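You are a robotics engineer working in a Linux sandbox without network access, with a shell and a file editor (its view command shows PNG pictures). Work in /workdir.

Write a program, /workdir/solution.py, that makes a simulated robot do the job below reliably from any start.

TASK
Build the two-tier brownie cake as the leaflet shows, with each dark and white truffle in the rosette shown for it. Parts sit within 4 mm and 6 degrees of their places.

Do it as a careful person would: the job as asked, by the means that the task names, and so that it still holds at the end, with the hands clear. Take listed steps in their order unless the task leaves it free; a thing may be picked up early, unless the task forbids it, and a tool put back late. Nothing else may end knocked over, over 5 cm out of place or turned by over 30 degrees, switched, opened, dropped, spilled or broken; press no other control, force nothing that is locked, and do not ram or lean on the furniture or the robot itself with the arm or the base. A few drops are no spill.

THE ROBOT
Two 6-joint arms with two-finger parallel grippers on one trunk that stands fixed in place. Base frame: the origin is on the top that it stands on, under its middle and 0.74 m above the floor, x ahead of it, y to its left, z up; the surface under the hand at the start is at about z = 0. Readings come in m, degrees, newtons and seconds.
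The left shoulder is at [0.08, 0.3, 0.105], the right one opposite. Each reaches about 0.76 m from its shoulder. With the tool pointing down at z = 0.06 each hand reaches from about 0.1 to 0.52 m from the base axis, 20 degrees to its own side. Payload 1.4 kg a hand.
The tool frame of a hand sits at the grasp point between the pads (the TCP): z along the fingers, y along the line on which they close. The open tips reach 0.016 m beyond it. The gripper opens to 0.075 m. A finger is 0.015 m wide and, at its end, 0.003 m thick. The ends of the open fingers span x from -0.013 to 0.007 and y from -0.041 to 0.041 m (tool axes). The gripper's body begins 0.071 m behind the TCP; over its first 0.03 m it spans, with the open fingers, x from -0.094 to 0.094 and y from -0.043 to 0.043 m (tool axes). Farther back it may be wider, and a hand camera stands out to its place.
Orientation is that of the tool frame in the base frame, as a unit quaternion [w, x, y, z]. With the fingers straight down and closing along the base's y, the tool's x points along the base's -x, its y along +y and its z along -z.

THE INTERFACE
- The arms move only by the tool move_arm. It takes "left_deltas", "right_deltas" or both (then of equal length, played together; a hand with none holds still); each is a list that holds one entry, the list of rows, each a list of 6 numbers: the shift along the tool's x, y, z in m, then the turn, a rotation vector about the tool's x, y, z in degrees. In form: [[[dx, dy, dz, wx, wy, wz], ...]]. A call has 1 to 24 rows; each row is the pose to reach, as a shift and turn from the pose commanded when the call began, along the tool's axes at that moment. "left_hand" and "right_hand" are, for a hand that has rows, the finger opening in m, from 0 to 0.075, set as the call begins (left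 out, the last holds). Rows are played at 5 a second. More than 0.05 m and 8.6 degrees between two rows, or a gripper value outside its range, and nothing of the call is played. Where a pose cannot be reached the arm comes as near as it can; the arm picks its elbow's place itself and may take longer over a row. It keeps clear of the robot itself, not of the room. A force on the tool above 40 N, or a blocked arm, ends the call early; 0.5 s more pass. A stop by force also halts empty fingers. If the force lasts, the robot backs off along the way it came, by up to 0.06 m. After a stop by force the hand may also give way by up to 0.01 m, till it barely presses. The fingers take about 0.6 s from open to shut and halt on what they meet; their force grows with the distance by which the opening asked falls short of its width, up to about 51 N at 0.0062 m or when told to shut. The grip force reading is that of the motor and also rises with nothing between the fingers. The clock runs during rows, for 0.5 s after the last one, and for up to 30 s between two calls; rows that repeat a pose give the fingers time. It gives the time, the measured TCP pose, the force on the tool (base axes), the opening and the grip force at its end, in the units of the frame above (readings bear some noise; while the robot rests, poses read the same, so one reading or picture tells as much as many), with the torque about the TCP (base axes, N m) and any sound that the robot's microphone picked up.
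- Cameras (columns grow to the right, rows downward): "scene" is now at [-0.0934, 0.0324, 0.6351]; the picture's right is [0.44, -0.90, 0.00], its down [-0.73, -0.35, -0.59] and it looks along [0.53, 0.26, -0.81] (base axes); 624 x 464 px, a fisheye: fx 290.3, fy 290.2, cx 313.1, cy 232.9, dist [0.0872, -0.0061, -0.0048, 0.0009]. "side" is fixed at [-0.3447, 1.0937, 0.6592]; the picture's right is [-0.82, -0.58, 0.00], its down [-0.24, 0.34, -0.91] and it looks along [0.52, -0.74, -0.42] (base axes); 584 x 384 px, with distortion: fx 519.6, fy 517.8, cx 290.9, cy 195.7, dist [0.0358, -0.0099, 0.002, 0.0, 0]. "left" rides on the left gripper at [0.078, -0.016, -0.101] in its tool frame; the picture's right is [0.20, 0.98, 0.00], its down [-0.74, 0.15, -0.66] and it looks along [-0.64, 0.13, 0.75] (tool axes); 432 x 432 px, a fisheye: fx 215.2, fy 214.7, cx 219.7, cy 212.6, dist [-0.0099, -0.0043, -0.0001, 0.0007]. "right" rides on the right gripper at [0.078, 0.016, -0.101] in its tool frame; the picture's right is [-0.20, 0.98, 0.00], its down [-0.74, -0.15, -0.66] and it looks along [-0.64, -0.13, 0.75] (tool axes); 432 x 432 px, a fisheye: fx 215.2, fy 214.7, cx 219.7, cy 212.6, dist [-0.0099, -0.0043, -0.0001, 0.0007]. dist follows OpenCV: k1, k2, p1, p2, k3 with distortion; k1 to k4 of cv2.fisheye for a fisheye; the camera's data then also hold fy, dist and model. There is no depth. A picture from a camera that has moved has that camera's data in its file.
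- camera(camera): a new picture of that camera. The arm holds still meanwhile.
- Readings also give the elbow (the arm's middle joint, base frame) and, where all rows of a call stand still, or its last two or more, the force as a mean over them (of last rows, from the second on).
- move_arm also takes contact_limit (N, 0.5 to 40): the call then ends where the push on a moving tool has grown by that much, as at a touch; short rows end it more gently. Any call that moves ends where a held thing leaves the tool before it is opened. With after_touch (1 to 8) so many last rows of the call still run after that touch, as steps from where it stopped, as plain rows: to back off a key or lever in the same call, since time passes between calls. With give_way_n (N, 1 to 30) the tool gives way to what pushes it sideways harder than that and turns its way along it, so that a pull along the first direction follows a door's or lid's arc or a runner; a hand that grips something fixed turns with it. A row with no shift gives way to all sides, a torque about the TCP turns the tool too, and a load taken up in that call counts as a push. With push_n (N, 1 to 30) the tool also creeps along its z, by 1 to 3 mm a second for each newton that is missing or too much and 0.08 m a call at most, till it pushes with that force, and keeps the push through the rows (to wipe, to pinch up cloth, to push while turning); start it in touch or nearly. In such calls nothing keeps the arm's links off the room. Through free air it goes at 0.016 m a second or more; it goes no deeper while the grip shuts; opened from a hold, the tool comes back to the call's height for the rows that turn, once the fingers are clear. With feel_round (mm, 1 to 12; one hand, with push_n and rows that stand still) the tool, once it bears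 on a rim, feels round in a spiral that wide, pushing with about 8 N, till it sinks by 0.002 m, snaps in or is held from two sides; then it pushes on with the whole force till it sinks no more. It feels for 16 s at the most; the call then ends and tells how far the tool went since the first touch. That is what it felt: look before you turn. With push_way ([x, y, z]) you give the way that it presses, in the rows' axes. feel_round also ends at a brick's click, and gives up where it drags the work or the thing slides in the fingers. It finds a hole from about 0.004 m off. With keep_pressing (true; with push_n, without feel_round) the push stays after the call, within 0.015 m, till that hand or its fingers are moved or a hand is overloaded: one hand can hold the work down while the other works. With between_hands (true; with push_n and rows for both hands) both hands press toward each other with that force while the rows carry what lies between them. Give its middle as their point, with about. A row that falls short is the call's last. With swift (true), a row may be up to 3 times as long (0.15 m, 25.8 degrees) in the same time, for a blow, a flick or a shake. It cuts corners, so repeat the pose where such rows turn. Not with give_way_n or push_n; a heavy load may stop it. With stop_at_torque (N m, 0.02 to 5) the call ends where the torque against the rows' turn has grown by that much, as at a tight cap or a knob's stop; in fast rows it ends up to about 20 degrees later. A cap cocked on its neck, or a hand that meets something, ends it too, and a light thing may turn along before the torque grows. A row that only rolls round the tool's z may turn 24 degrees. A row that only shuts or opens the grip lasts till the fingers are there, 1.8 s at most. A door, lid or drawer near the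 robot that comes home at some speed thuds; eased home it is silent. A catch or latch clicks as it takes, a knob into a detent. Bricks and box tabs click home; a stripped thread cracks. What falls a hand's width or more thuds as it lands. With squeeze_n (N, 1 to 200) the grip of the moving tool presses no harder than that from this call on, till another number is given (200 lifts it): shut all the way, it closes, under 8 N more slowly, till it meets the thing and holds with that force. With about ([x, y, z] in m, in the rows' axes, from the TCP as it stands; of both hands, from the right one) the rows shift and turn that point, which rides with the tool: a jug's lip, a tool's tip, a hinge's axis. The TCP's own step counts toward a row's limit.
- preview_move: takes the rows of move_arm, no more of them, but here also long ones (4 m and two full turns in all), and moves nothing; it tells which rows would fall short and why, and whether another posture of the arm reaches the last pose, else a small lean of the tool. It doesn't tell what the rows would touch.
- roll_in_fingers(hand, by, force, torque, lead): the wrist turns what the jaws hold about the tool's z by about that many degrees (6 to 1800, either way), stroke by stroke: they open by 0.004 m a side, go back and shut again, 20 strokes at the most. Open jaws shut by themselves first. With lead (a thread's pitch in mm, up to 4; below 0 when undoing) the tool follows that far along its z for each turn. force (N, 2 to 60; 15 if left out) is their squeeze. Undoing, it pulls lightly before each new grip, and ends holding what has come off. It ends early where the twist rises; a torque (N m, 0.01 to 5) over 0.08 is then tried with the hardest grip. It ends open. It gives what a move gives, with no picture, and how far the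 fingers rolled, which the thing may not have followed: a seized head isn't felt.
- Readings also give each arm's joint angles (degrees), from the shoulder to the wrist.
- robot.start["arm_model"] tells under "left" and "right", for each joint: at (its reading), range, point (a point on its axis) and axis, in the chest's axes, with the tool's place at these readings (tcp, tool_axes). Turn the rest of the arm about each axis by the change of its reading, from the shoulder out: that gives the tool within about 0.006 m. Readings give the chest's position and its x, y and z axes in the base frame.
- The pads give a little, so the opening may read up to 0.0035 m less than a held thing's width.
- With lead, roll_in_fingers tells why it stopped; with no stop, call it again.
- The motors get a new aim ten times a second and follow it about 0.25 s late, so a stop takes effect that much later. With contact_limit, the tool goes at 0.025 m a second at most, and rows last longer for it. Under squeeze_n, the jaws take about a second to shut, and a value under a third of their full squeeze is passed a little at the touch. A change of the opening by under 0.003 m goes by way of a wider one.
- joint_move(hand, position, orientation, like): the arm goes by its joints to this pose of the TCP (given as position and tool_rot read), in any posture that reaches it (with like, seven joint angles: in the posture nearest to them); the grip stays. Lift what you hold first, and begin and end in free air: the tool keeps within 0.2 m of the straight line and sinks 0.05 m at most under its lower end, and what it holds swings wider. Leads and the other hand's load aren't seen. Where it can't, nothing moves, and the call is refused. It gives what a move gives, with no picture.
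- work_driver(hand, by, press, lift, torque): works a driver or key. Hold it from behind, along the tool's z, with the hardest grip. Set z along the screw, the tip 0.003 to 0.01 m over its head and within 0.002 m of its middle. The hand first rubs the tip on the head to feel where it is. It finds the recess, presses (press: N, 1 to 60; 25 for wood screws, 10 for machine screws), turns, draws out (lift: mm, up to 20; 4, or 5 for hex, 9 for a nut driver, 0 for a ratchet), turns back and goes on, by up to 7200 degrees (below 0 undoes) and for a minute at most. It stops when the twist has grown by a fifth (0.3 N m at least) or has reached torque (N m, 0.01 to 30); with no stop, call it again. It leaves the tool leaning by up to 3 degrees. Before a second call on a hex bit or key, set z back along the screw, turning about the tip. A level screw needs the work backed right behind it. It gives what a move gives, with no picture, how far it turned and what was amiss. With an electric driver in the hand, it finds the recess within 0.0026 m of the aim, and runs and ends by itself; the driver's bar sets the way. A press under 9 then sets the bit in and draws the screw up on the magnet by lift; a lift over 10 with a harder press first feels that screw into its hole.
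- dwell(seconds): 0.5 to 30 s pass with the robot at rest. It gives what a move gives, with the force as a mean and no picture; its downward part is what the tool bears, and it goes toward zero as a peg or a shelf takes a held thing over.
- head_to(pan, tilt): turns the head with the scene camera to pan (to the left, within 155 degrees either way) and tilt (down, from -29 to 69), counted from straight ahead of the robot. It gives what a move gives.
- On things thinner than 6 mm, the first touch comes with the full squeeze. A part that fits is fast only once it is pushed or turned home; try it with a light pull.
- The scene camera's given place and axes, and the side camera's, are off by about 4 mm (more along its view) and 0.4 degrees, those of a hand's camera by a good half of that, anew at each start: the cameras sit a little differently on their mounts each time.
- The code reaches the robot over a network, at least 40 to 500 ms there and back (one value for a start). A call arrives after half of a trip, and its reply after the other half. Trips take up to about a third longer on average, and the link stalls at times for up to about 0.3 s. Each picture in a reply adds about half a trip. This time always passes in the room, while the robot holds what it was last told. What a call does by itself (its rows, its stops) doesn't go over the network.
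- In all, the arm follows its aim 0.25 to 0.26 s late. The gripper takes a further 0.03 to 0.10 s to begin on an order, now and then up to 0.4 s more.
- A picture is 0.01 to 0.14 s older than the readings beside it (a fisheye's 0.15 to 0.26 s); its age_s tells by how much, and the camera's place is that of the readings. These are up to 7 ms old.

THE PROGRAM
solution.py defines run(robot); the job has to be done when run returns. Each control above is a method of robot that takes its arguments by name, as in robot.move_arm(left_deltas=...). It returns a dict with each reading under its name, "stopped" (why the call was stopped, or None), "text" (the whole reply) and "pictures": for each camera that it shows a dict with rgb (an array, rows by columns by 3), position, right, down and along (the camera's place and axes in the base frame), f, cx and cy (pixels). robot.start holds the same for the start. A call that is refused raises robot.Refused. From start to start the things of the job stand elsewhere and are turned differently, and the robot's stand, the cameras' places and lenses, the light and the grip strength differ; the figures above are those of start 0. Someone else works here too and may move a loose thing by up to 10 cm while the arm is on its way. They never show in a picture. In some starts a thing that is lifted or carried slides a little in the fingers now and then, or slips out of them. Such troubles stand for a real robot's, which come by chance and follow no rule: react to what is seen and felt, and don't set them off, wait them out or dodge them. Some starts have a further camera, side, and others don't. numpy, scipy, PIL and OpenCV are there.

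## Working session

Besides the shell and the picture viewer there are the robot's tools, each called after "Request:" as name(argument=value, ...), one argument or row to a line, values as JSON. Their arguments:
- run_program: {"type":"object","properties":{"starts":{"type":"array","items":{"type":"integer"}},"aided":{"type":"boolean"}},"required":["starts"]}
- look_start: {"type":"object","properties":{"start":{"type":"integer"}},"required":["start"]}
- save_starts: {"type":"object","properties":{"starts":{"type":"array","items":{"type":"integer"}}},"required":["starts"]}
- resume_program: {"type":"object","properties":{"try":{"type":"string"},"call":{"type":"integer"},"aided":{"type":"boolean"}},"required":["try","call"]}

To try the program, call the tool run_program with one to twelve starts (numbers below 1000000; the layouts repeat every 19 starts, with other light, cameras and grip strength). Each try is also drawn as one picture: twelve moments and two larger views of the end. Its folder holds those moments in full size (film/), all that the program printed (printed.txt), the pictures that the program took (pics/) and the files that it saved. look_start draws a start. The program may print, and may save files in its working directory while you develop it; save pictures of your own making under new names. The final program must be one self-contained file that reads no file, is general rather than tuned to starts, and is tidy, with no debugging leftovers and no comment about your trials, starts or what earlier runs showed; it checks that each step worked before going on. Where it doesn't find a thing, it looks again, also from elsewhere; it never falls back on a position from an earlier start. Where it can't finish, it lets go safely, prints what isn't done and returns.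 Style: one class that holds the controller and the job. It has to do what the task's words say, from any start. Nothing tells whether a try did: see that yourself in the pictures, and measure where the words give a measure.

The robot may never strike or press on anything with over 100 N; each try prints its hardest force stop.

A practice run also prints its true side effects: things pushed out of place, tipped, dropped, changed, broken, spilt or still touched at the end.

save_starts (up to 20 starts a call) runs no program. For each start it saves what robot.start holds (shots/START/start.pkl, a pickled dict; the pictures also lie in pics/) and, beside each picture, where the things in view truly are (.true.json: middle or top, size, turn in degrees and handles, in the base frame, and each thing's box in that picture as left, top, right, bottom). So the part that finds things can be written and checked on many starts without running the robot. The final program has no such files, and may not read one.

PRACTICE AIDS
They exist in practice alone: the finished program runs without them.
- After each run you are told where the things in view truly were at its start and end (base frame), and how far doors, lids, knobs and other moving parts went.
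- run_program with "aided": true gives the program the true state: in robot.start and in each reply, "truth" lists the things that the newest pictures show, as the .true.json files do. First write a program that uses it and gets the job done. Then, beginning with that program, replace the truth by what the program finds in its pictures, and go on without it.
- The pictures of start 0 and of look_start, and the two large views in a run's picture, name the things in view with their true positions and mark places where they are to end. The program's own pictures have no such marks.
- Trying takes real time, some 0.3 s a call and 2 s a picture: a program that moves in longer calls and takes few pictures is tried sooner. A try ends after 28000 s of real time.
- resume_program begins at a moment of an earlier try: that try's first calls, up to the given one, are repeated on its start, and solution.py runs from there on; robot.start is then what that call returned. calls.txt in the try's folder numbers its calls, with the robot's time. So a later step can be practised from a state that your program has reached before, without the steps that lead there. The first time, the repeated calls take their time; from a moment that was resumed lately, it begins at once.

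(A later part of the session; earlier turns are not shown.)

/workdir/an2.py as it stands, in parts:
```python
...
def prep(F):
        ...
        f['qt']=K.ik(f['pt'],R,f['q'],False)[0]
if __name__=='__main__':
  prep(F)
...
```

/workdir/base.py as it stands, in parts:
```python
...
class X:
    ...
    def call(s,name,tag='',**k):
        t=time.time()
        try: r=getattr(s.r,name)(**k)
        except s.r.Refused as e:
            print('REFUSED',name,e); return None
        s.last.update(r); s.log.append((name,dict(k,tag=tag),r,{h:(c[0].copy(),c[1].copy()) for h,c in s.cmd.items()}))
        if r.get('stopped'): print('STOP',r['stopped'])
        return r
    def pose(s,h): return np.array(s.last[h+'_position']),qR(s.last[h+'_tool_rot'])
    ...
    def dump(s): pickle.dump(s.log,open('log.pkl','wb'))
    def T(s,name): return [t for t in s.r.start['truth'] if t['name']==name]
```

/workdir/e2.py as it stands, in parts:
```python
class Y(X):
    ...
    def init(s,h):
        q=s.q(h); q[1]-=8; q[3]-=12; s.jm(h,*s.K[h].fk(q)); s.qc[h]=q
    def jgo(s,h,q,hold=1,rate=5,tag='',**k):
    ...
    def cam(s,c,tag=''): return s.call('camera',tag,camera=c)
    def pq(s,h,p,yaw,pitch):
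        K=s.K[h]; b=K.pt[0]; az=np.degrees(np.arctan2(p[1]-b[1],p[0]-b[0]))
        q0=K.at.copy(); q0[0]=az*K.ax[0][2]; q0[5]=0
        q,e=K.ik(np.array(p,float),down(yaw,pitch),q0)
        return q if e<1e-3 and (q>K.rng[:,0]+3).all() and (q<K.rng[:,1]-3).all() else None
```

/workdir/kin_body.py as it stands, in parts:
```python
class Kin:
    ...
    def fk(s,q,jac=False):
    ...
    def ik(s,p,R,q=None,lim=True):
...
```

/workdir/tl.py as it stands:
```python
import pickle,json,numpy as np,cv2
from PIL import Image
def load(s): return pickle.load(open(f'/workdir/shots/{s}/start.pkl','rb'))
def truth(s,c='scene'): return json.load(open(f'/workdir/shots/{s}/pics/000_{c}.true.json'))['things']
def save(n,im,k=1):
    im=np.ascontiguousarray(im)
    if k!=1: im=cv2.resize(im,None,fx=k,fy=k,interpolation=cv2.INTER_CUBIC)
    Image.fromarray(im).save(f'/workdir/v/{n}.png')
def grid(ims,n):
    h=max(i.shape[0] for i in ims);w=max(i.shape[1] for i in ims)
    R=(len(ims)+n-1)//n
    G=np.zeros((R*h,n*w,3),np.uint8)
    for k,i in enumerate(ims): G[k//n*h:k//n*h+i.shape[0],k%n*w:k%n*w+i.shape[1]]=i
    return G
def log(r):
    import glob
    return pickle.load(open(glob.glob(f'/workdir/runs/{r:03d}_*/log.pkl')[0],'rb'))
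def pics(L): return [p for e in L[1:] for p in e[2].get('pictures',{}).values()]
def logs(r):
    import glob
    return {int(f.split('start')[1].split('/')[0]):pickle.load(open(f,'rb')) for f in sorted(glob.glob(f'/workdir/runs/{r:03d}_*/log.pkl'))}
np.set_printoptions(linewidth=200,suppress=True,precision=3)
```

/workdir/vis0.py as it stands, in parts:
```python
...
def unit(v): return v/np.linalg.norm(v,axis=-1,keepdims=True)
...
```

```bash
cd /workdir; cat > an3.py <<'E'
from an2 import *
from scipy.optimize import least_squares
prep(F); F=[f for f in F if f['i']['w'].sum()>110]
keys=sorted({(f['s'],f['h']) for f in F})
def grav(K,q):
    p,R,J,P=K.fk(q,True); A=J[3:].T
    pts=[(P[1]+P[2])/2,(P[2]+P[3])/2,P[4],p-R[:,2]*.11]; m=[1.3,1.0,.6,.9]; first=[1,2,3,5]
    return np.array([sum(mm*A[j]@np.cross(x-P[j],[0,0,-9.81]) for x,mm,fi in zip(pts,m,first) if j<=fi) for j in range(6)])
for key in keys:
    g=[f for f in F if (f['s'],f['h'])==key]; sg=np.zeros(6); last=None
    for f in g:
        f['g']=grav(f['K'],f['q2']); f['dir']=np.clip((f['qc']-f['q'])/.3,-1,1)
def pred(f,x,gl):
    q=f['q2']+x[:6]+x[12:18]*f['g']+x[18:24]*f['dir']; p,R=f['K'].fk(q); B=rod(np.radians([x[24],x[25],0])); b=f['K'].pt[0]; p=B@(p-b)+b+x[26:29]*1e-3; R=B@R
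    t=p+R@(f['mt']+x[6:9]*1e-3); Rc=rod(np.radians(x[9:12]))@f['mR']@R.T
    Rc=Rc@f['Rk']; t=f['Rk'].T@(t-f['c']); t=(t-[0,0,.053+gl[1]*1e-3])/(1+gl[0]*.01)+[0,0,.053]
    return np.r_[t-f['t1'],cv2.Rodrigues(Rc.T@f['R1'])[0].ravel()]
for f in F:
    C=np.linalg.inv(f['i']['H'])*.6**2+np.diag([1e-4]*3+[3e-4]*3)**2; f['L']=np.linalg.cholesky(np.linalg.inv(C)).T
import sys
def run(sig,name):
    sig=np.array(sig,float); N=len(sig); X=np.zeros((len(keys),N)); gl=np.zeros(2)
    for it in range(3):
        n=len(keys)*N+2; A=np.diag(np.r_[np.tile(1/sig**2,len(keys)),.1,.1]); b=-A@np.r_[X.ravel(),gl]; R=[]
        for f in F:
            k=keys.index((f['s'],f['h'])); r=pred(f,X[k],gl); J=np.zeros((6,n))
            for j in range(N):
                if sig[j]>1e-3: J[:,k*N+j]=(pred(f,X[k]+1e-3*np.eye(N)[j],gl)-r)/1e-3
            for j in range(2): J[:,n-2+j]=(pred(f,X[k],gl+1e-3*np.eye(2)[j])-r)/1e-3
            f['res']=r; J=f['L']@J; r=f['L']@r; R.append(r@r); w=1/(1+r@r/30) if it else 1; A+=w*J.T@J; b-=w*J.T@r
        d=np.linalg.solve(A,b); X+=d[:-2].reshape(X.shape); gl+=d[-2:]
    tip=np.array([f['res'][:3]+np.cross(f['res'][3:],[0,0,.053]-f['t1']) for f in F])
    print(name,'chi2 med',np.median(R).round(1),'gl',gl,'pos',np.std([f['res'][:3] for f in F],0)*1e3,'rot',np.degrees(np.std([f['res'][3:] for f in F],0)),'at cake',tip.std(0)*1e3)
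    return X
e=1e-5
if __name__=='__main__':
  X=run([5]*6+[3]*3+[.4]*3+[e]*12+[e]*2+[.4]*3,'off')
  print(X[:,:12])
  X=run([5]*6+[3]*3+[.4]*3+[e,.5,.5,2,2,e]+[.5]*6+[e]*2+[.4]*3,'flex'); print(X[:,:12]);print(X[:,12:24])
  X=run([5]*6+[30]*3+[4]*3+[e,.5,.5,2,2,e]+[.5]*6+[3]*2+[20]*3,'all'); print(X[:,:12]);print(X[:,12:])
E
time python3 an3.py
```

```text
off chi2 med 73.3 gl [1.17  0.625] pos [1.308 1.146 1.337] rot [0.28  0.258 0.21 ] at cake [1.114 1.188 1.015]
[[ -1.449   1.165  -0.022   3.072  -1.825   0.87   -0.982   4.234  -6.872  -0.433  -0.208   0.032]
 [ -1.847   0.164   1.53    1.83   -0.939  -2.005  -8.583  -2.639  -5.649  -0.494   0.209   0.125]
 [ -1.215   0.964   1.052   3.563   0.332  -0.126  -1.827   4.764 -14.245  -0.481  -0.014   0.212]
 [ -0.453   0.025  -0.105   0.677  -0.892   1.993   2.557  -0.983  -2.597   0.193  -0.105  -0.176]
 [  0.192   0.384   0.334   1.405   2.105  -3.181  -2.365  -0.832  -6.686  -0.078  -0.231  -0.286]
 [  0.464  -0.245   1.259  -1.826   0.195  -3.826  -3.417   1.862  -4.175  -0.039   0.242   0.361]]
flex chi2 med 35.6 gl [ 0.803 -5.592] pos [1.282 1.063 1.362] rot [0.277 0.287 0.155] at cake [0.883 0.808 0.783]
[[-1.384  3.187 -1.958  3.436 -1.822  1.024 -0.262  3.823  1.356 -0.402 -0.172  0.049]
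 [-1.726  2.543 -3.163  3.424 -0.865 -1.938 -4.162 -2.633  4.513 -0.018  0.059 -0.036]
 [-1.129  2.287 -3.192  4.784  0.55  -0.075  0.391  4.934 -1.153 -0.797  0.097  0.333]
 [-0.273 -0.338  2.969 -0.8   -0.862  2.093  2.457 -1.174 -1.756  0.    -0.047 -0.135]
 [ 0.533  1.346  0.52   1.457  2.029 -2.929 -0.835 -1.162  2.38  -0.159 -0.298 -0.348]
 [ 0.405  0.09   1.833 -2.248  0.241 -3.902 -1.82   1.694 -0.531  0.052  0.173  0.281]]
[[ 0.    -0.165  0.096  0.987  0.371  0.    -0.105 -0.021  0.012 -0.083  0.091 -0.24 ]
 [ 0.    -0.123  0.401  0.251  0.333  0.    -0.224  0.106  0.137 -0.038 -0.13  -0.217]
 [ 0.    -0.058  0.344  1.129  2.035  0.    -0.234 -0.04   0.05  -0.087 -0.188 -0.174]
 [ 0.     0.045 -0.349  0.684  0.701  0.    -0.197  0.022 -0.011 -0.056 -0.099 -0.101]
 [ 0.    -0.063 -0.235  1.304  1.188  0.    -0.174 -0.073  0.012 -0.051 -0.073 -0.091]
 [ 0.     0.021 -0.099  0.366  0.693  0.    -0.178 -0.071  0.024  0.015 -0.152 -0.069]]
all chi2 med 8.8 gl [0.29  0.434] pos [0.539 0.646 0.872] rot [0.229 0.125 0.092] at cake [0.439 0.444 0.62 ]
[[-0.82   0.033  1.299  3.687 -2.816  1.007 -0.471  0.859 -4.548 -0.06  -0.503  0.457]
 [-1.066 -1.289 -0.39   3.955 -1.362 -0.799 -3.957 -2.89  -0.22   0.202 -0.334  0.27 ]
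 [-0.252 -2.009  1.274  5.462 -0.576  0.518  0.443  0.458 -6.57  -0.302 -0.444  0.079]
 [-0.075 -0.192 -0.163  0.14  -1.311  1.515  0.352  1.183 -3.671  0.064  0.411 -0.871]
 [ 0.446 -0.266 -0.56   2.434  1.609 -1.85  -1.553  1.384 -3.89  -0.021  0.583 -1.003]
 [-0.093 -0.321 -0.637 -0.977 -0.061 -2.672 -3.443 -2.953 -1.01  -0.164 -1.147  1.144]]
[[ 0.     0.02  -0.157  0.842  0.266  0.    -0.167 -0.053 -0.013 -0.071 -0.078 -0.132  0.955 -0.653 20.297  3.126 -2.056]
 [ 0.     0.02   0.148  0.196  0.245  0.    -0.199 -0.057 -0.017 -0.056 -0.152 -0.173 -1.185  0.229 15.824  2.428 -2.411]
 [ 0.     0.107 -0.101  0.511  1.205  0.    -0.155 -0.087 -0.024 -0.069 -0.119 -0.091  0.868 -0.095 24.924  0.202 -4.516]
 [ 0.     0.046  0.095  0.058  0.279  0.    -0.214 -0.023 -0.014 -0.05  -0.117 -0.118 -0.473 -0.501  3.151 -4.942 -1.098]
 [ 0.     0.059  0.126  0.28   0.396  0.    -0.167 -0.056  0.002 -0.047 -0.108 -0.117  0.137 -0.821 11.406 -4.807 -5.44 ]
 [ 0.     0.059  0.234 -0.184  0.288  0.    -0.185 -0.07  -0.01  -0.029 -0.146 -0.143 -0.22  -0.905 -1.649  2.71  -1.819]]
real	0m5.641s
user	0m5.697s
sys	0m0.111s
```

```bash
cd /workdir; cat > an4.py <<'E'
from an3 import *
# linear model: twist of camera = sum of basis twists
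def basis(f,q):
    K=f['K']; p,R,J,P=K.fk(q,True); A=J[3:].T; t=p+R@f['mt']; B={}
    def rot(a,c): return np.r_[np.cross(a,t-c),a]*np.pi/180
    def tr(a): return np.r_[a,0,0,0]*1e-3
    jt=np.array([rot(A[j],P[j]) for j in range(6)]); I=np.eye(3)
    for j in range(6): B[f'off{j}']=[jt[j]]
    B['shiftxy']=[tr(a) for a in I[:2]]; B['shiftz']=[tr(I[2])]; B['tilt']=[rot(a,P[0]) for a in I[:2]]
    B['mt']=[tr(a) for a in R.T]; B['mr']=[rot(a,t) for a in R.T]; B['toolr']=[rot(a,p) for a in R.T[:2]]
    B['flex12']=[jt[j]*f['g'][j] for j in(1,2)]; B['flex34']=[jt[j]*f['g'][j] for j in(3,4)]
    B['play']=[jt[j]*f['dir'][j] for j in range(6)]
    B['gain']=[jt[j]*np.radians(q[j]-K.at[j]) for j in range(6)]
    for m in(2,4,9): B[f'sin{m}']=[jt[j]*g(m*np.radians(q[j])) for j in range(6) for g in(np.sin,np.cos)]
    B['len']=[tr(unit(P[2]-P[1])),tr(unit(P[3]-P[2])),tr(unit(P[4]-P[3]))]
    B['axis']=[rot(a,P[j]) for j in(1,2,3,4,5) for a in (unit(np.cross(A[j],A[j-1] if j not in(2,3) else P[j]-P[j-1])),)]+[rot(unit(P[j]-P[j-1]),P[j]) for j in(2,3)]+[rot(np.cross(A[j],unit(P[j]-P[j-1])),P[j]) for j in(2,3)]
    B['cake']=[tr(I[0]),tr(I[1]),rot(I[2],f['c'])]
    GB=[np.r_[(t-f['c']-[0,0,.053])*-.01,0,0,0],tr(-I[2])]+[jt[j]*f['dir'][j] for j in range(6)]+[jt[j]*f['g'][j] for j in(1,2,3,4)]
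    return B,GB,t,f['mR']@R.T
X=run([5]*6+[30]*3+[4]*3+[e,.5,.5,2,2,e]+[.5]*6+[3]*2+[20]*3,'all')
for f in F:
    o=X[keys.index((f['s'],f['h']))][:6]; B,GB,t,Rc=basis(f,f['q2']+o); Rk=f['Rk']; T=np.kron(np.eye(2),Rk.T)
    y=np.r_[f['t1']-Rk.T@(t-f['c']),cv2.Rodrigues(f['R1'].T@Rc@Rk)[0].ravel()]
    f['B']={k:T@np.array(v).T for k,v in B.items()}; f['GB']=T@np.array(GB).T; f['y']=y+sum(f['B'][f'off{j}'][:,0]*o[j] for j in range(6))
names=list(F[0]['B']); sz=[F[0]['B'][k].shape[1] for k in names]; N=sum(sz); ng=F[0]['GB'].shape[1]
def ev(sig,n0=(1e-4,3e-4,.6),out=False):
    s=np.r_[np.tile(np.repeat([sig[k] for k in names],sz),len(keys)),np.ones(ng)*2]; n=len(s); A=np.eye(n);b=np.zeros(n);yy=0;ld=0; Js=[]
    for f in F:
        C=f['Ci']*n0[2]**2+np.diag([n0[0]]*3+[n0[1]]*3)**2; L=np.linalg.cholesky(np.linalg.inv(C)).T*f.get('w',1); ld+=np.log(np.diag(L)).sum()
        k=keys.index((f['s'],f['h'])); idx=np.r_[k*N+np.arange(N),n-ng+np.arange(ng)]; J=L@f['J']*s[idx]; y=L@f['y']; A[np.ix_(idx,idx)]+=J.T@J; b[idx]+=J.T@y; yy+=y@y; Js.append((idx,J,y))
    x=np.linalg.solve(A,b)
    if out: return x*s,[y-J@x[i] for i,J,y in Js],[f['y']-f['J']@(x*s)[i] for f,(i,_,_) in zip(F,Js)]
    return ld-.5*(yy-b@x)-.5*np.linalg.slogdet(A)[1]
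for f in F: f['J']=np.hstack([f['B'][k] for k in names]+[f['GB']]); f['Ci']=np.linalg.inv(f['i']['H'])
sig={k:.3 for k in names}; sig.update({f'off{j}':2 for j in range(6)},shiftxy=10,shiftz=5,mt=2,sin2=.05,sin4=.03,sin9=.03,play=.05); n0=[1e-4,3e-4,.6]
for rep in range(3):
    _,R,_=ev(sig,n0,True)
    for f,r in zip(F,R): f['w']=min(1,(18/(r@r/f.get('w',1)**2))**.5)
    for k in names:
        sig[k]=max([sig[k]*m for m in(.3,.6,1,1.6,3)],key=lambda v:ev(dict(sig,**{k:v}),n0))
    for j in range(3):
        n0[j]=max([n0[j]*m for m in(.5,.75,1,1.3,2)],key=lambda v:ev(sig,n0[:j]+[v]+n0[j+1:]))
print({k:round(v,3) for k,v in sig.items()},n0,ev(sig,n0))
x,R,res=ev(sig,n0,True); print('global',x[-ng:]); Xs=x[:-ng].reshape(len(keys),N); i=0
for k,n in zip(names,sz):
    if sig[k]>.15: print(k,np.round(Xs[:,i:i+n],1).tolist())
    i+=n
res=np.array(res); tip=np.array([r[:3]+np.cross(r[3:],[0,0,.053]-f['t1']) for f,r in zip(F,res)]); print(res[:,:3].std(0)*1e3,np.degrees(res[:,3:].std(0)),tip.std(0)*1e3)
E
time OMP_NUM_THREADS=1 python3 an4.py
```

```text
all chi2 med 8.8 gl [0.29  0.434] pos [0.539 0.646 0.872] rot [0.229 0.125 0.092] at cake [0.439 0.444 0.62 ]
{'off0': 0.36, 'off1': 0.6, 'off2': 0.288, 'off3': 3.2, 'off4': 1.2, 'off5': 3.2, 'shiftxy': 10, 'shiftz': 0.72, 'tilt': 0.54, 'mt': 2, 'mr': 0.144, 'toolr': 0.18, 'flex12': 0.008, 'flex34': 0.18, 'play': 0.009, 'gain': 0.054, 'sin2': 0.003, 'sin4': 0.014, 'sin9': 0.03, 'len': 0.086, 'axis': 0.09, 'cake': 0.008} [0.00026000000000000003, 0.00078, 0.33749999999999997] 6908.848513436717
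global [ 0.312  1.302 -0.178 -0.054 -0.009 -0.054 -0.112 -0.111  0.067  0.106  0.515  0.737]
off0 [[-0.5], [-0.8], [-0.1], [-0.1], [0.2], [0.1]]
off1 [[-0.2], [-1.1], [-0.7], [-0.0], [-0.2], [-0.4]]
off2 [[0.0], [0.2], [0.3], [-0.2], [0.2], [-0.3]]
off3 [[3.6], [3.5], [4.9], [0.1], [1.7], [-0.9]]
off4 [[-2.7], [-1.3], [-0.7], [-1.2], [1.5], [-0.1]]
off5 [[2.0], [-1.2], [1.1], [2.5], [-3.1], [-4.2]]
shiftxy [[21.2, 3.6], [16.6, 1.6], [24.1, 2.3], [3.4, -4.9], [10.5, -5.7], [-1.2, 1.4]]
shiftz [[-0.3], [-0.1], [-0.4], [0.6], [-0.4], [0.4]]
tilt [[0.7, -0.8], [-0.6, -0.1], [0.3, -0.5], [-0.3, -0.9], [-0.1, -0.9], [-0.4, -0.8]]
mt [[0.1, 2.3, -3.3], [-4.3, -1.6, 0.2], [0.3, 1.1, -4.9], [0.6, -0.6, -1.9], [-1.4, -0.6, -1.9], [-3.2, 0.8, 0.7]]
toolr [[-0.1, 0.2], [0.0, 0.1], [-0.2, 0.3], [-0.2, 0.1], [-0.1, 0.2], [-0.1, 0.2]]
flex34 [[0.2, 0.1], [0.0, -0.1], [0.1, 0.1], [-0.1, -0.1], [0.1, 0.1], [-0.3, -0.1]]
[0.443 0.598 0.805] [0.223 0.093 0.073] [0.397 0.393 0.623]
real	0m11.246s
user	0m10.908s
sys	0m0.296s
```

```bash
cd /workdir; cat > e3.py <<'E'
def run(robot):
    x=Y(robot); rng=np.random.default_rng(1); h='left'; K=x.K[h]
    for a in('left','right'): x.init(a)
    def rows(Q,tag):
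        p0,R0=x.cmd[h]; P=[K.fk(q) for q in Q]
        r=[[float(v) for v in np.r_[R0.T@(p-p0),Rot.from_matrix(R0.T@R).as_rotvec(degrees=True)]] for p,R in P]
        x.cmd[h]=P[-1]; x.qc[h]=Q[-1].copy(); x.call('move_arm',tag,left_deltas=[r])
    def show(t,q): print(t,'e',(x.q(h)-q).round(1),'mm',((x.pose(h)[0]-K.fk(q)[0])*1e3).round(1))
    q=x.pq(h,[0.3,0.15,0.14],-30,20); x.jgo(h,q); show('arrive',q)
    for i in range(2): x.call('dwell',seconds=3); show('dwell',q)
    for i in range(3): rows([q]*10,''); show('still rows',q)
    D=np.array([.35,.95,.85,.6,.68,.62])
    for rep in range(5):
        x.jgo(h,q+rng.uniform(-6,6,6),hold=0); x.jgo(h,q,hold=0)
        A=[1.5,1.3,1.15,1.0,.85,.7,.55,.4]
        rows([q+D*a*(-1)**i for i,a in enumerate(A) for k in range(2)]+[q],''); show('dither2',q)
    for rep in range(5):
        x.jgo(h,q+rng.uniform(-6,6,6),hold=0); x.jgo(h,q,hold=0)
        rows([q+D*a*(-1)**i for i,a in enumerate(np.linspace(2.2,.3,16))]+[q],''); show('dither1',q)
    for rep in range(6):
        t=q+rng.uniform(-3,3,6); s=np.sign(t-x.q(h)); q0=x.q(h)
        rows([q0+(t-q0)*a+s*D*.9 for a in(.25,.5,.75,.9,1,1)],''); show('ff',t)
        for k in range(3):
            e=t-K.ik(*x.pose(h),x.q(h))[0]*0-x.q(h); u=x.qc[h].copy()
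            for j in range(6):
                if abs(e[j])>.07: u[j]=u[j]+e[j] if np.sign(e[j])==s[j] else t[j]+np.sign(e[j])*D[j]*.8; s[j]=np.sign(e[j])
            rows([u,u],''); show('   fb',t)
    x.jgo(h,q); p0,R0=K.fk(q); s=None
    qs=[K.ik(p0-[0,0,z],R0,q)[0] for z in np.arange(0,.041,.002)]; s=np.sign(qs[1]-qs[0])
    rows([q-s*2*D]*2+[q+s*D*a for a in(-1,0,.5,1,1)],''); show('pre',q)
    for t in qs[1:]: rows([t+s*D],''); show('down',t)
    x.dump()
E
cat base.py kin_body.py e2.py e3.py > solution.py
```

```text
(no output)
```

Request:
run_program(
  starts=[0],
)

```text
start 0: the program ran to its end; ended at 124 s after 84 calls; force stops 0; side effects: none; picture: runs/006_start0/film.png
truly, at the start (base frame, m): glazed brownie cake middle [0.278, 0.141, 0.031], turned -98.0 degrees; cake pillar middle [0.46, 0.46, 0.052], turned -90.0 degrees; cake pillar middle [0.46, 0.415, 0.052], turned -90.0 degrees; cake pillar middle [0.46, 0.37, 0.052], turned -90.0 degrees; tier plate middle [0.352, 0.395, 0.031], turned -60.0 degrees; brownie layer middle [0.222, 0.36, 0.01], turned -162.0 degrees; coffee sponge layer middle [0.491, -0.322, 0.01], turned -63.0 degrees; iced top layer middle [0.316, -0.224, 0.013], turned -119.0 degrees; pink candle middle [0.385, -0.195, 0.039], turned -90.0 degrees; chocolate plaque middle [0.385, -0.244, 0.022], turned -90.0 degrees; dark truffle middle [0.323, -0.133, 0.011], turned 53.0 degrees; white truffle middle [0.438, -0.174, 0.011], turned 134.0 degrees; dark truffle middle [0.397, -0.024, 0.011], turned -97.0 degrees; white truffle middle [0.533, -0.089, 0.011], turned -69.0 degrees; dark truffle middle [0.255, -0.026, 0.011], turned -95.0 degrees; white truffle middle [0.108, -0.089, 0.011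], turned 138.0 degrees
truly, at the end (base frame, m): glazed brownie cake middle [0.338, 0.136, 0.031], turned -98.0 degrees; cake pillar middle [0.46, 0.46, 0.052], turned -90.0 degrees; cake pillar middle [0.46, 0.415, 0.052], turned -90.0 degrees; cake pillar middle [0.46, 0.37, 0.052], turned -90.0 degrees; tier plate middle [0.352, 0.395, 0.031], turned -60.0 degrees; brownie layer middle [0.222, 0.36, 0.01], turned -162.0 degrees; coffee sponge layer middle [0.491, -0.322, 0.01], turned -63.0 degrees; iced top layer middle [0.316, -0.224, 0.013], turned -119.0 degrees; pink candle middle [0.385, -0.195, 0.039], turned -90.0 degrees; chocolate plaque middle [0.385, -0.244, 0.022], turned -90.0 degrees; dark truffle middle [0.323, -0.133, 0.011], turned 53.0 degrees; white truffle middle [0.438, -0.174, 0.011], turned 134.0 degrees; dark truffle middle [0.397, -0.024, 0.011], turned -97.0 degrees; white truffle middle [0.533, -0.089, 0.011], turned -69.0 degrees; dark truffle middle [0.255, -0.026, 0.011], turned -95.0 degrees; white truffle middle [0.108, -0.089, 0.011], turned 138.0 degrees
 ] mm [0.1 0.2 0.7]
   fb e [-0.1 -0.1  0.4  0.1 -0.  -0.1] mm [-1.4  1.3 -1.8]
ff e [-0.   0.1  0.2 -0.  -0.   0. ] mm [-0.6  0.7 -1.6]
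   fb e [-0.   0.   0.1 -0.  -0.2  0. ] mm [-0.8 -0.  -1. ]
   fb e [-0.1  0.   0.1 -0.  -0.   0.1] mm [-0.4  0.7 -0.5]
   fb e [ 0.2  0.  -0.4  0.1  0.2  0. ] mm [ 0.3 -0.9  1.4]
ff e [ 0.2 -0.2  0.1  0.4  0.   0.2] mm [-2.3  0.5 -0. ]
   fb e [ 0.  -0.2  0.1 -0.4  0.1  0.1] mm [ 1.  -0.4  0.3]
   fb e [ 0.   0.2  0.1 -0.4 -0.1  0.1] mm [ 1.1 -0.8 -1.3]
   fb e [ 0.  -0.1  0.  -0.2 -0.1  0.1] mm [ 0.3 -0.3  0.2]
ff e [-0.1 -0.1  0.6 -0.5 -0.1 -0.1] mm [-0.   0.3 -2.1]
   fb e [ 0.1  0.1  0.5 -0.  -0.  -0.2] mm [-2.   0.7 -2.8]
   fb e [-0.2 -0.1  0.4  0.4 -0.  -0.1] mm [-2.3  2.8 -1.9]
   fb e [ 0.  -0.2 -0.8  0.4 -0.  -0.1] mm [ 1.6 -1.1  4.7]
ff e [ 0.1  0.1  0.2 -0.   0.  -0.2] mm [-0.9  0.4 -1.5]
   fb e [-0.2 -0.   0.2 -0.   0.   0.2] mm [-0.   1.5 -0.9]
   fb e [-0.  -0.2  0.2 -0.1 -0.1  0.1] mm [-0.3 -0.3  0.2]
   fb e [-0.  -0.1  0.2 -0.1 -0.2  0. ] mm [-0.5 -0.6 -0.1]
ff e [ 0.   0.1  0.4  0.2 -0.1 -0.1] mm [-2.1  1.2 -2.7]
   fb e [-0.1 -0.  -0.2  0.1  0.1 -0. ] mm [0.7 0.2 1.1]
   fb e [-0.1 -0.  -0.2 -0.1 -0.1 -0. ] mm [ 1.  -0.2  1. ]
   fb e [-0.1 -0.   0.1 -0.2  0.1  0.1] mm [ 0.4  0.3 -0.6]
pre e [-0.   0.2 -0.1  0.2 -0.2 -0.2] mm [-0.4 -0.2  0.1]
down e [-0.1  0.1 -0.2  0.3 -0.2 -0.2] mm [-0.5  0.1  0.5]
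down e [-0.   0.1  0.1  0.2 -0.2 -0.1] mm [-1.1  0.4 -1.1]
down e [-0.   0.   0.3  0.1 -0.1  0. ] mm [-1.8  0.3 -1.2]
down e [-0.  -0.1  0.1  0.3 -0.1  0. ] mm [-1.6  0.3 -0.2]
down e [-0.  -0.1 -0.3  0.4 -0.1  0. ] mm [-0.6 -0.2  1.3]
down e [-0.  -0.1 -0.1  0.3 -0.1  0. ] mm [-1.  -0.2  0.9]
down e [ 0.1 -0.1  0.1  0.3 -0.1  0. ] mm [-2.   0.2 -0.2]
down e [ 0.1 -0.1 -0.   0.3 -0.1  0. ] mm [-1.2 -0.   0.4]
down e [ 0.1 -0.1  0.1  0.1 -0.1  0.1] mm [-1.  -0.4  0. ]
down e [ 0.1 -0.1  0.1  0.1 -0.1  0.1] mm [-0.8 -0.4  0.2]
down e [ 0.1 -0.1  0.1  0.2 -0.1  0.1] mm [-1.7 -0.2 -0.2]
down e [ 0.1 -0.2 -0.   0.3 -0.1  0.1] mm [-1.5  0.1  0.4]
down e [ 0.1 -0.2  0.2  0.2 -0.1  0.1] mm [-2.2  0.2 -0.2]
down e [ 0.1 -0.3 -0.1  0.2 -0.1  0.1] mm [-0.8 -0.8  1.6]
down e [ 0.1 -0.3  0.1  0.1 -0.1  0.1] mm [-1.4 -0.3  0.6]
down e [ 0.1 -0.3 -0.3  0.2 -0.1  0.1] mm [-0.3 -0.9  2.3]
down e [ 0.2 -0.4 -0.1  0.3 -0.1  0.1] mm [-1.5 -0.4  1.8]
down e [ 0.2 -0.4 -0.2  0.3 -0.1  0.1] mm [-0.8 -1.   2.7]
down e [ 0.2 -0.4 -0.1  0.3 -0.1  0.1] mm [-1.5 -0.6  2. ]
down e [ 0.1 -0.5 -0.1  0.4 -0.1  0.1] mm [-1.3 -0.2  2.7]
```

```bash
cd /workdir; cat runs/006*/printed.txt
```

```text
arrive e [-0.3  0.2 -0.   0.7 -0.8 -0.7] mm [-2.4  1.6 -1. ]
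dwell e [-0.3  0.2  0.1  0.6 -0.7 -0.7] mm [-2.   1.6 -1.1]
dwell e [-0.3  0.1  0.2  0.6 -0.7 -0.7] mm [-2.2  1.6 -1.3]
still rows e [-0.3  0.1  0.2  0.6 -0.7 -0.6] mm [-2.3  1.7 -1.4]
still rows e [-0.3  0.1  0.3  0.5 -0.7 -0.6] mm [-2.5  1.8 -1.8]
still rows e [-0.3  0.1  0.3  0.5 -0.7 -0.6] mm [-2.7  1.8 -1.9]
dither2 e [-0.2  0.1 -0.   0.3 -0.1 -0.4] mm [-0.5  1.7 -0.5]
dither2 e [ 0.1  0.1  0.2 -0.   0.2  0. ] mm [-0.5 -0.  -1. ]
dither2 e [-0.1 -0.   0.4  0.2 -0.  -0.1] mm [-1.4  2.  -2. ]
dither2 e [ 0.2  0.2 -0.2  0.2  0.2  0.3] mm [-0.2 -0.6  0.3]
dither2 e [ 0.1  0.4  0.1 -0.   0.2  0.3] mm [-0.5 -0.4 -2. ]
REFUSED move_arm row 2 steps farther than a row can; nothing moved
dither1 e [ 0.1 -0.8  0.7  0.8  0.6  0.9] mm [-4.9  3.7 -0.1]
REFUSED move_arm row 2 steps farther than a row can; nothing moved
dither1 e [-0.  -0.1  0.1 -1.3  0.5  1.2] mm [ 5.  -2.3  1.6]
REFUSED move_arm row 2 steps farther than a row can; nothing moved
dither1 e [-0.2 -0.2  0.6 -0.2  0.4  0.6] mm [-0.5  2.4 -1.3]
REFUSED move_arm row 2 steps farther than a row can; nothing moved
dither1 e [-0.4  1.2  0.4  1.4 -0.9  0.8] mm [-6.   2.5 -7.3]
REFUSED move_arm row 2 steps farther than a row can; nothing moved
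dither1 e [-0.1 -0.7  1.4  0.9  1.  -0.1] mm [-6.2  7.9 -4.2]
ff e [ 0.   0.4 -0.1  0.1 -0.2  0. ] mm [ 0.4 -0.7 -0.8]
   fb e [ 0.  -0.2 -0.1  0.1  0.2  0. ] mm [0.3 0.3 1.3]
   fb e [ 0.  -0.1 -0.   0.1  0.1  0. ] mm [0.1 0.2 0.7]
   fb e [-0.1 -0.1  0.4  0.1 -0.  -0.1] mm [-1.4  1.3 -1.8]
ff e [-0.   0.1  0.2 -0.  -0.   0. ] mm [-0.6  0.7 -1.6]
   fb e [-0.   0.   0.1 -0.  -0.2  0. ] mm [-0.8 -0.  -1. ]
   fb e [-0.1  0.   0.1 -0.  -0.   0.1] mm [-0.4  0.7 -0.5]
   fb e [ 0.2  0.  -0.4  0.1  0.2  0. ] mm [ 0.3 -0.9  1.4]
ff e [ 0.2 -0.2  0.1  0.4  0.   0.2] mm [-2.3  0.5 -0. ]
   fb e [ 0.  -0.2  0.1 -0.4  0.1  0.1] mm [ 1.  -0.4  0.3]
   fb e [ 0.   0.2  0.1 -0.4 -0.1  0.1] mm [ 1.1 -0.8 -1.3]
   fb e [ 0.  -0.1  0.  -0.2 -0.1  0.1] mm [ 0.3 -0.3  0.2]
ff e [-0.1 -0.1  0.6 -0.5 -0.1 -0.1] mm [-0.   0.3 -2.1]
   fb e [ 0.1  0.1  0.5 -0.  -0.  -0.2] mm [-2.   0.7 -2.8]
   fb e [-0.2 -0.1  0.4  0.4 -0.  -0.1] mm [-2.3  2.8 -1.9]
   fb e [ 0.  -0.2 -0.8  0.4 -0.  -0.1] mm [ 1.6 -1.1  4.7]
ff e [ 0.1  0.1  0.2 -0.   0.  -0.2] mm [-0.9  0.4 -1.5]
   fb e [-0.2 -0.   0.2 -0.   0.   0.2] mm [-0.   1.5 -0.9]
   fb e [-0.  -0.2  0.2 -0.1 -0.1  0.1] mm [-0.3 -0.3  0.2]
   fb e [-0.  -0.1  0.2 -0.1 -0.2  0. ] mm [-0.5 -0.6 -0.1]
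ff e [ 0.   0.1  0.4  0.2 -0.1 -0.1] mm [-2.1  1.2 -2.7]
   fb e [-0.1 -0.  -0.2  0.1  0.1 -0. ] mm [0.7 0.2 1.1]
   fb e [-0.1 -0.  -0.2 -0.1 -0.1 -0. ] mm [ 1.  -0.2  1. ]
   fb e [-0.1 -0.   0.1 -0.2  0.1  0.1] mm [ 0.4  0.3 -0.6]
pre e [-0.   0.2 -0.1  0.2 -0.2 -0.2] mm [-0.4 -0.2  0.1]
down e [-0.1  0.1 -0.2  0.3 -0.2 -0.2] mm [-0.5  0.1  0.5]
down e [-0.   0.1  0.1  0.2 -0.2 -0.1] mm [-1.1  0.4 -1.1]
down e [-0.   0.   0.3  0.1 -0.1  0. ] mm [-1.8  0.3 -1.2]
down e [-0.  -0.1  0.1  0.3 -0.1  0. ] mm [-1.6  0.3 -0.2]
down e [-0.  -0.1 -0.3  0.4 -0.1  0. ] mm [-0.6 -0.2  1.3]
down e [-0.  -0.1 -0.1  0.3 -0.1  0. ] mm [-1.  -0.2  0.9]
down e [ 0.1 -0.1  0.1  0.3 -0.1  0. ] mm [-2.   0.2 -0.2]
down e [ 0.1 -0.1 -0.   0.3 -0.1  0. ] mm [-1.2 -0.   0.4]
down e [ 0.1 -0.1  0.1  0.1 -0.1  0.1] mm [-1.  -0.4  0. ]
down e [ 0.1 -0.1  0.1  0.1 -0.1  0.1] mm [-0.8 -0.4  0.2]
down e [ 0.1 -0.1  0.1  0.2 -0.1  0.1] mm [-1.7 -0.2 -0.2]
down e [ 0.1 -0.2 -0.   0.3 -0.1  0.1] mm [-1.5  0.1  0.4]
down e [ 0.1 -0.2  0.2  0.2 -0.1  0.1] mm [-2.2  0.2 -0.2]
down e [ 0.1 -0.3 -0.1  0.2 -0.1  0.1] mm [-0.8 -0.8  1.6]
down e [ 0.1 -0.3  0.1  0.1 -0.1  0.1] mm [-1.4 -0.3  0.6]
down e [ 0.1 -0.3 -0.3  0.2 -0.1  0.1] mm [-0.3 -0.9  2.3]
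down e [ 0.2 -0.4 -0.1  0.3 -0.1  0.1] mm [-1.5 -0.4  1.8]
down e [ 0.2 -0.4 -0.2  0.3 -0.1  0.1] mm [-0.8 -1.   2.7]
down e [ 0.2 -0.4 -0.1  0.3 -0.1  0.1] mm [-1.5 -0.6  2. ]
down e [ 0.1 -0.5 -0.1  0.4 -0.1  0.1] mm [-1.3 -0.2  2.7]
```

```bash
cd /workdir; cat > e3.py <<'E'
def run(robot):
    x=Y(robot)
    for a in('left','right'): x.init(a)
    x.call('head_to',pan=0,tilt=50)
    for h in('left','right'):
        for w in(0.075,0.05,0.025,0.0):
            x.jgo(h,x.qc[h],hold=4,**{h+'_hand':w}); x.cam(h,'open')
        x.jgo(h,x.qc[h],hold=4,**{h+'_hand':0.04})
    x.jgo('right',x.pq('right',[0.33,-0.04,0.31],50,70),hold=2)
    for yaw in(-40,50,-85):
        x.jgo('left',x.pq('left',[0.38,0.07,0.15],yaw,0),hold=2); x.cam('right','hand'); x.cam('scene','hand')
    x.jgo('left',x.pq('left',[0.38,0.25,0.2],0,20),hold=2)
    x.jgo('right',x.pq('right',[0.33,-0.2,0.2],20,30),hold=2,right_hand=0.075)
    for p,yaw,pt in(([.35,-.25,.10],20,30),([.35,-.25,.065],20,50),([.41,-.40,.12],-10,40),([.36,-.44,.075],-20,55),([.38,-.44,.10],-60,20),([.39,-.43,.10],60,20)):
        q=x.pq('right',p,yaw,pt)
        if q is not None: x.jgo('right',q,hold=2); x.cam('right','parts')
    x.jgo('right',x.pq('right',[0.33,-0.3,0.2],20,30),hold=2)
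    x.jgo('left',x.qc['left'],left_hand=0.075)
    for p,yaw,pt in(([.42,.22,.14],-10,30),([.41,.22,.09],-10,50),([.25,.2,.15],-30,20),([.15,.14,.10],-70,25),([.145,.13,.085],-70,50)):
        q=x.pq('left',p,yaw,pt)
        if q is not None: x.jgo('left',q,hold=2); x.cam('left','parts')
    x.dump()
E
cat base.py kin_body.py e2.py e3.py > solution.py
```

```text
(no output)
```

Request:
run_program(
  starts=[9],
  aided=true,
)

```text
start 9: the program crashed; ended at 29 s after 22 calls; force stops 0; side effects: none; picture: runs/007_start9/film.png
truly, at the start (base frame, m): glazed brownie cake middle [0.33, -0.05, 0.031], turned -90.0 degrees; cake pillar middle [0.46, 0.26, 0.052], turned -96.0 degrees; cake pillar middle [0.46, 0.215, 0.052], turned -90.0 degrees; cake pillar middle [0.46, 0.17, 0.052], turned -90.0 degrees; tier plate middle [0.12, 0.102, 0.031], turned 114.0 degrees; brownie layer middle [0.261, 0.149, 0.01], turned -79.0 degrees; coffee sponge layer middle [0.498, -0.43, 0.01], turned -26.0 degrees; iced top layer middle [0.26, -0.449, 0.013], turned -30.0 degrees; pink candle middle [0.385, -0.395, 0.039], turned -90.0 degrees; chocolate plaque middle [0.385, -0.444, 0.022], turned -90.0 degrees; dark truffle middle [0.333, -0.326, 0.011], turned -113.0 degrees; white truffle middle [0.331, -0.257, 0.011], turned 32.0 degrees; dark truffle middle [0.522, -0.197, 0.011], turned -78.0 degrees; white truffle middle [0.467, -0.299, 0.011], turned -73.0 degrees; dark truffle middle [0.488, -0.128, 0.011], turned -72.0 degrees; white truffle middle [0.121, -0.026, 0.011], turned -58.0 degrees
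truly, at the end (base frame, m): glazed brownie cake middle [0.33, -0.05, 0.031], turned -90.0 degrees; cake pillar middle [0.46, 0.26, 0.052], turned -96.0 degrees; cake pillar middle [0.46, 0.215, 0.052], turned -90.0 degrees; cake pillar middle [0.46, 0.17, 0.052], turned -90.0 degrees; tier plate middle [0.12, 0.102, 0.031], turned 114.0 degrees; brownie layer middle [0.261, 0.149, 0.01], turned -79.0 degrees; coffee sponge layer middle [0.498, -0.43, 0.01], turned -26.0 degrees; iced top layer middle [0.26, -0.449, 0.013], turned -30.0 degrees; pink candle middle [0.385, -0.395, 0.039], turned -90.0 degrees; chocolate plaque middle [0.385, -0.444, 0.022], turned -90.0 degrees; dark truffle middle [0.333, -0.326, 0.011], turned -113.0 degrees; white truffle middle [0.331, -0.257, 0.011], turned 32.0 degrees; dark truffle middle [0.522, -0.197, 0.011], turned -78.0 degrees; white truffle middle [0.467, -0.299, 0.011], turned -73.0 degrees; dark truffle middle [0.488, -0.128, 0.011], turned -72.0 degrees; white truffle middle [0.121, -0.026, 0.011], turned -58.0 degrees
Traceback (most recent call last):
  File "solution.py", line 102, in run
    x.jgo('left',x.pq('left',[0.38,0.07,0.15],yaw,0),hold=2); x.cam('right','hand'); x.cam('scene','hand')
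    ~~~~~^^^^^^^^^^^^^^^^^^^^^^^^^^^^^^^^^^^^^^^^^^^^^^^^^^^
  File "solution.py", line 74, in jgo
    K=s.K[h]; q0=s.qc[h]; n=int(max(1,np.ceil(np.abs(q-q0).max()/rate)))
                                                     ~^~~
TypeError: unsupported operand type(s) for -: 'NoneType' and 'float'
```

```bash
cd /workdir; python3 -c "
from tl import *; from cam import *
L=log(7); 
def tg(t): return [p for e in L[1:] if e[1].get('tag')==t for p in e[2]['pictures'].values()]
save('a',grid([p['rgb'][::-1,::-1] if p['f']<250 else p['rgb'][:432,100:532] for p in tg('hand')[::2]+tg('hand')[1::2]],3),1.5)
save('b',grid([p['rgb'][::-1,::-1][100:] for p in tg('parts')],4),1.15)
"
```

```text
Traceback (most recent call last):
  File "<string>", line 3, in <module>
    L=log(7);
  File "/workdir/tl.py", line 17, in log
    return pickle.load(open(glob.glob(f'/workdir/runs/{r:03d}_*/log.pkl')[0],'rb'))
                            ~~~~~~~~~~~~~~~~~~~~~~~~~~~~~~~~~~~~~~~~~~~~~^^^
IndexError: list index out of range
```

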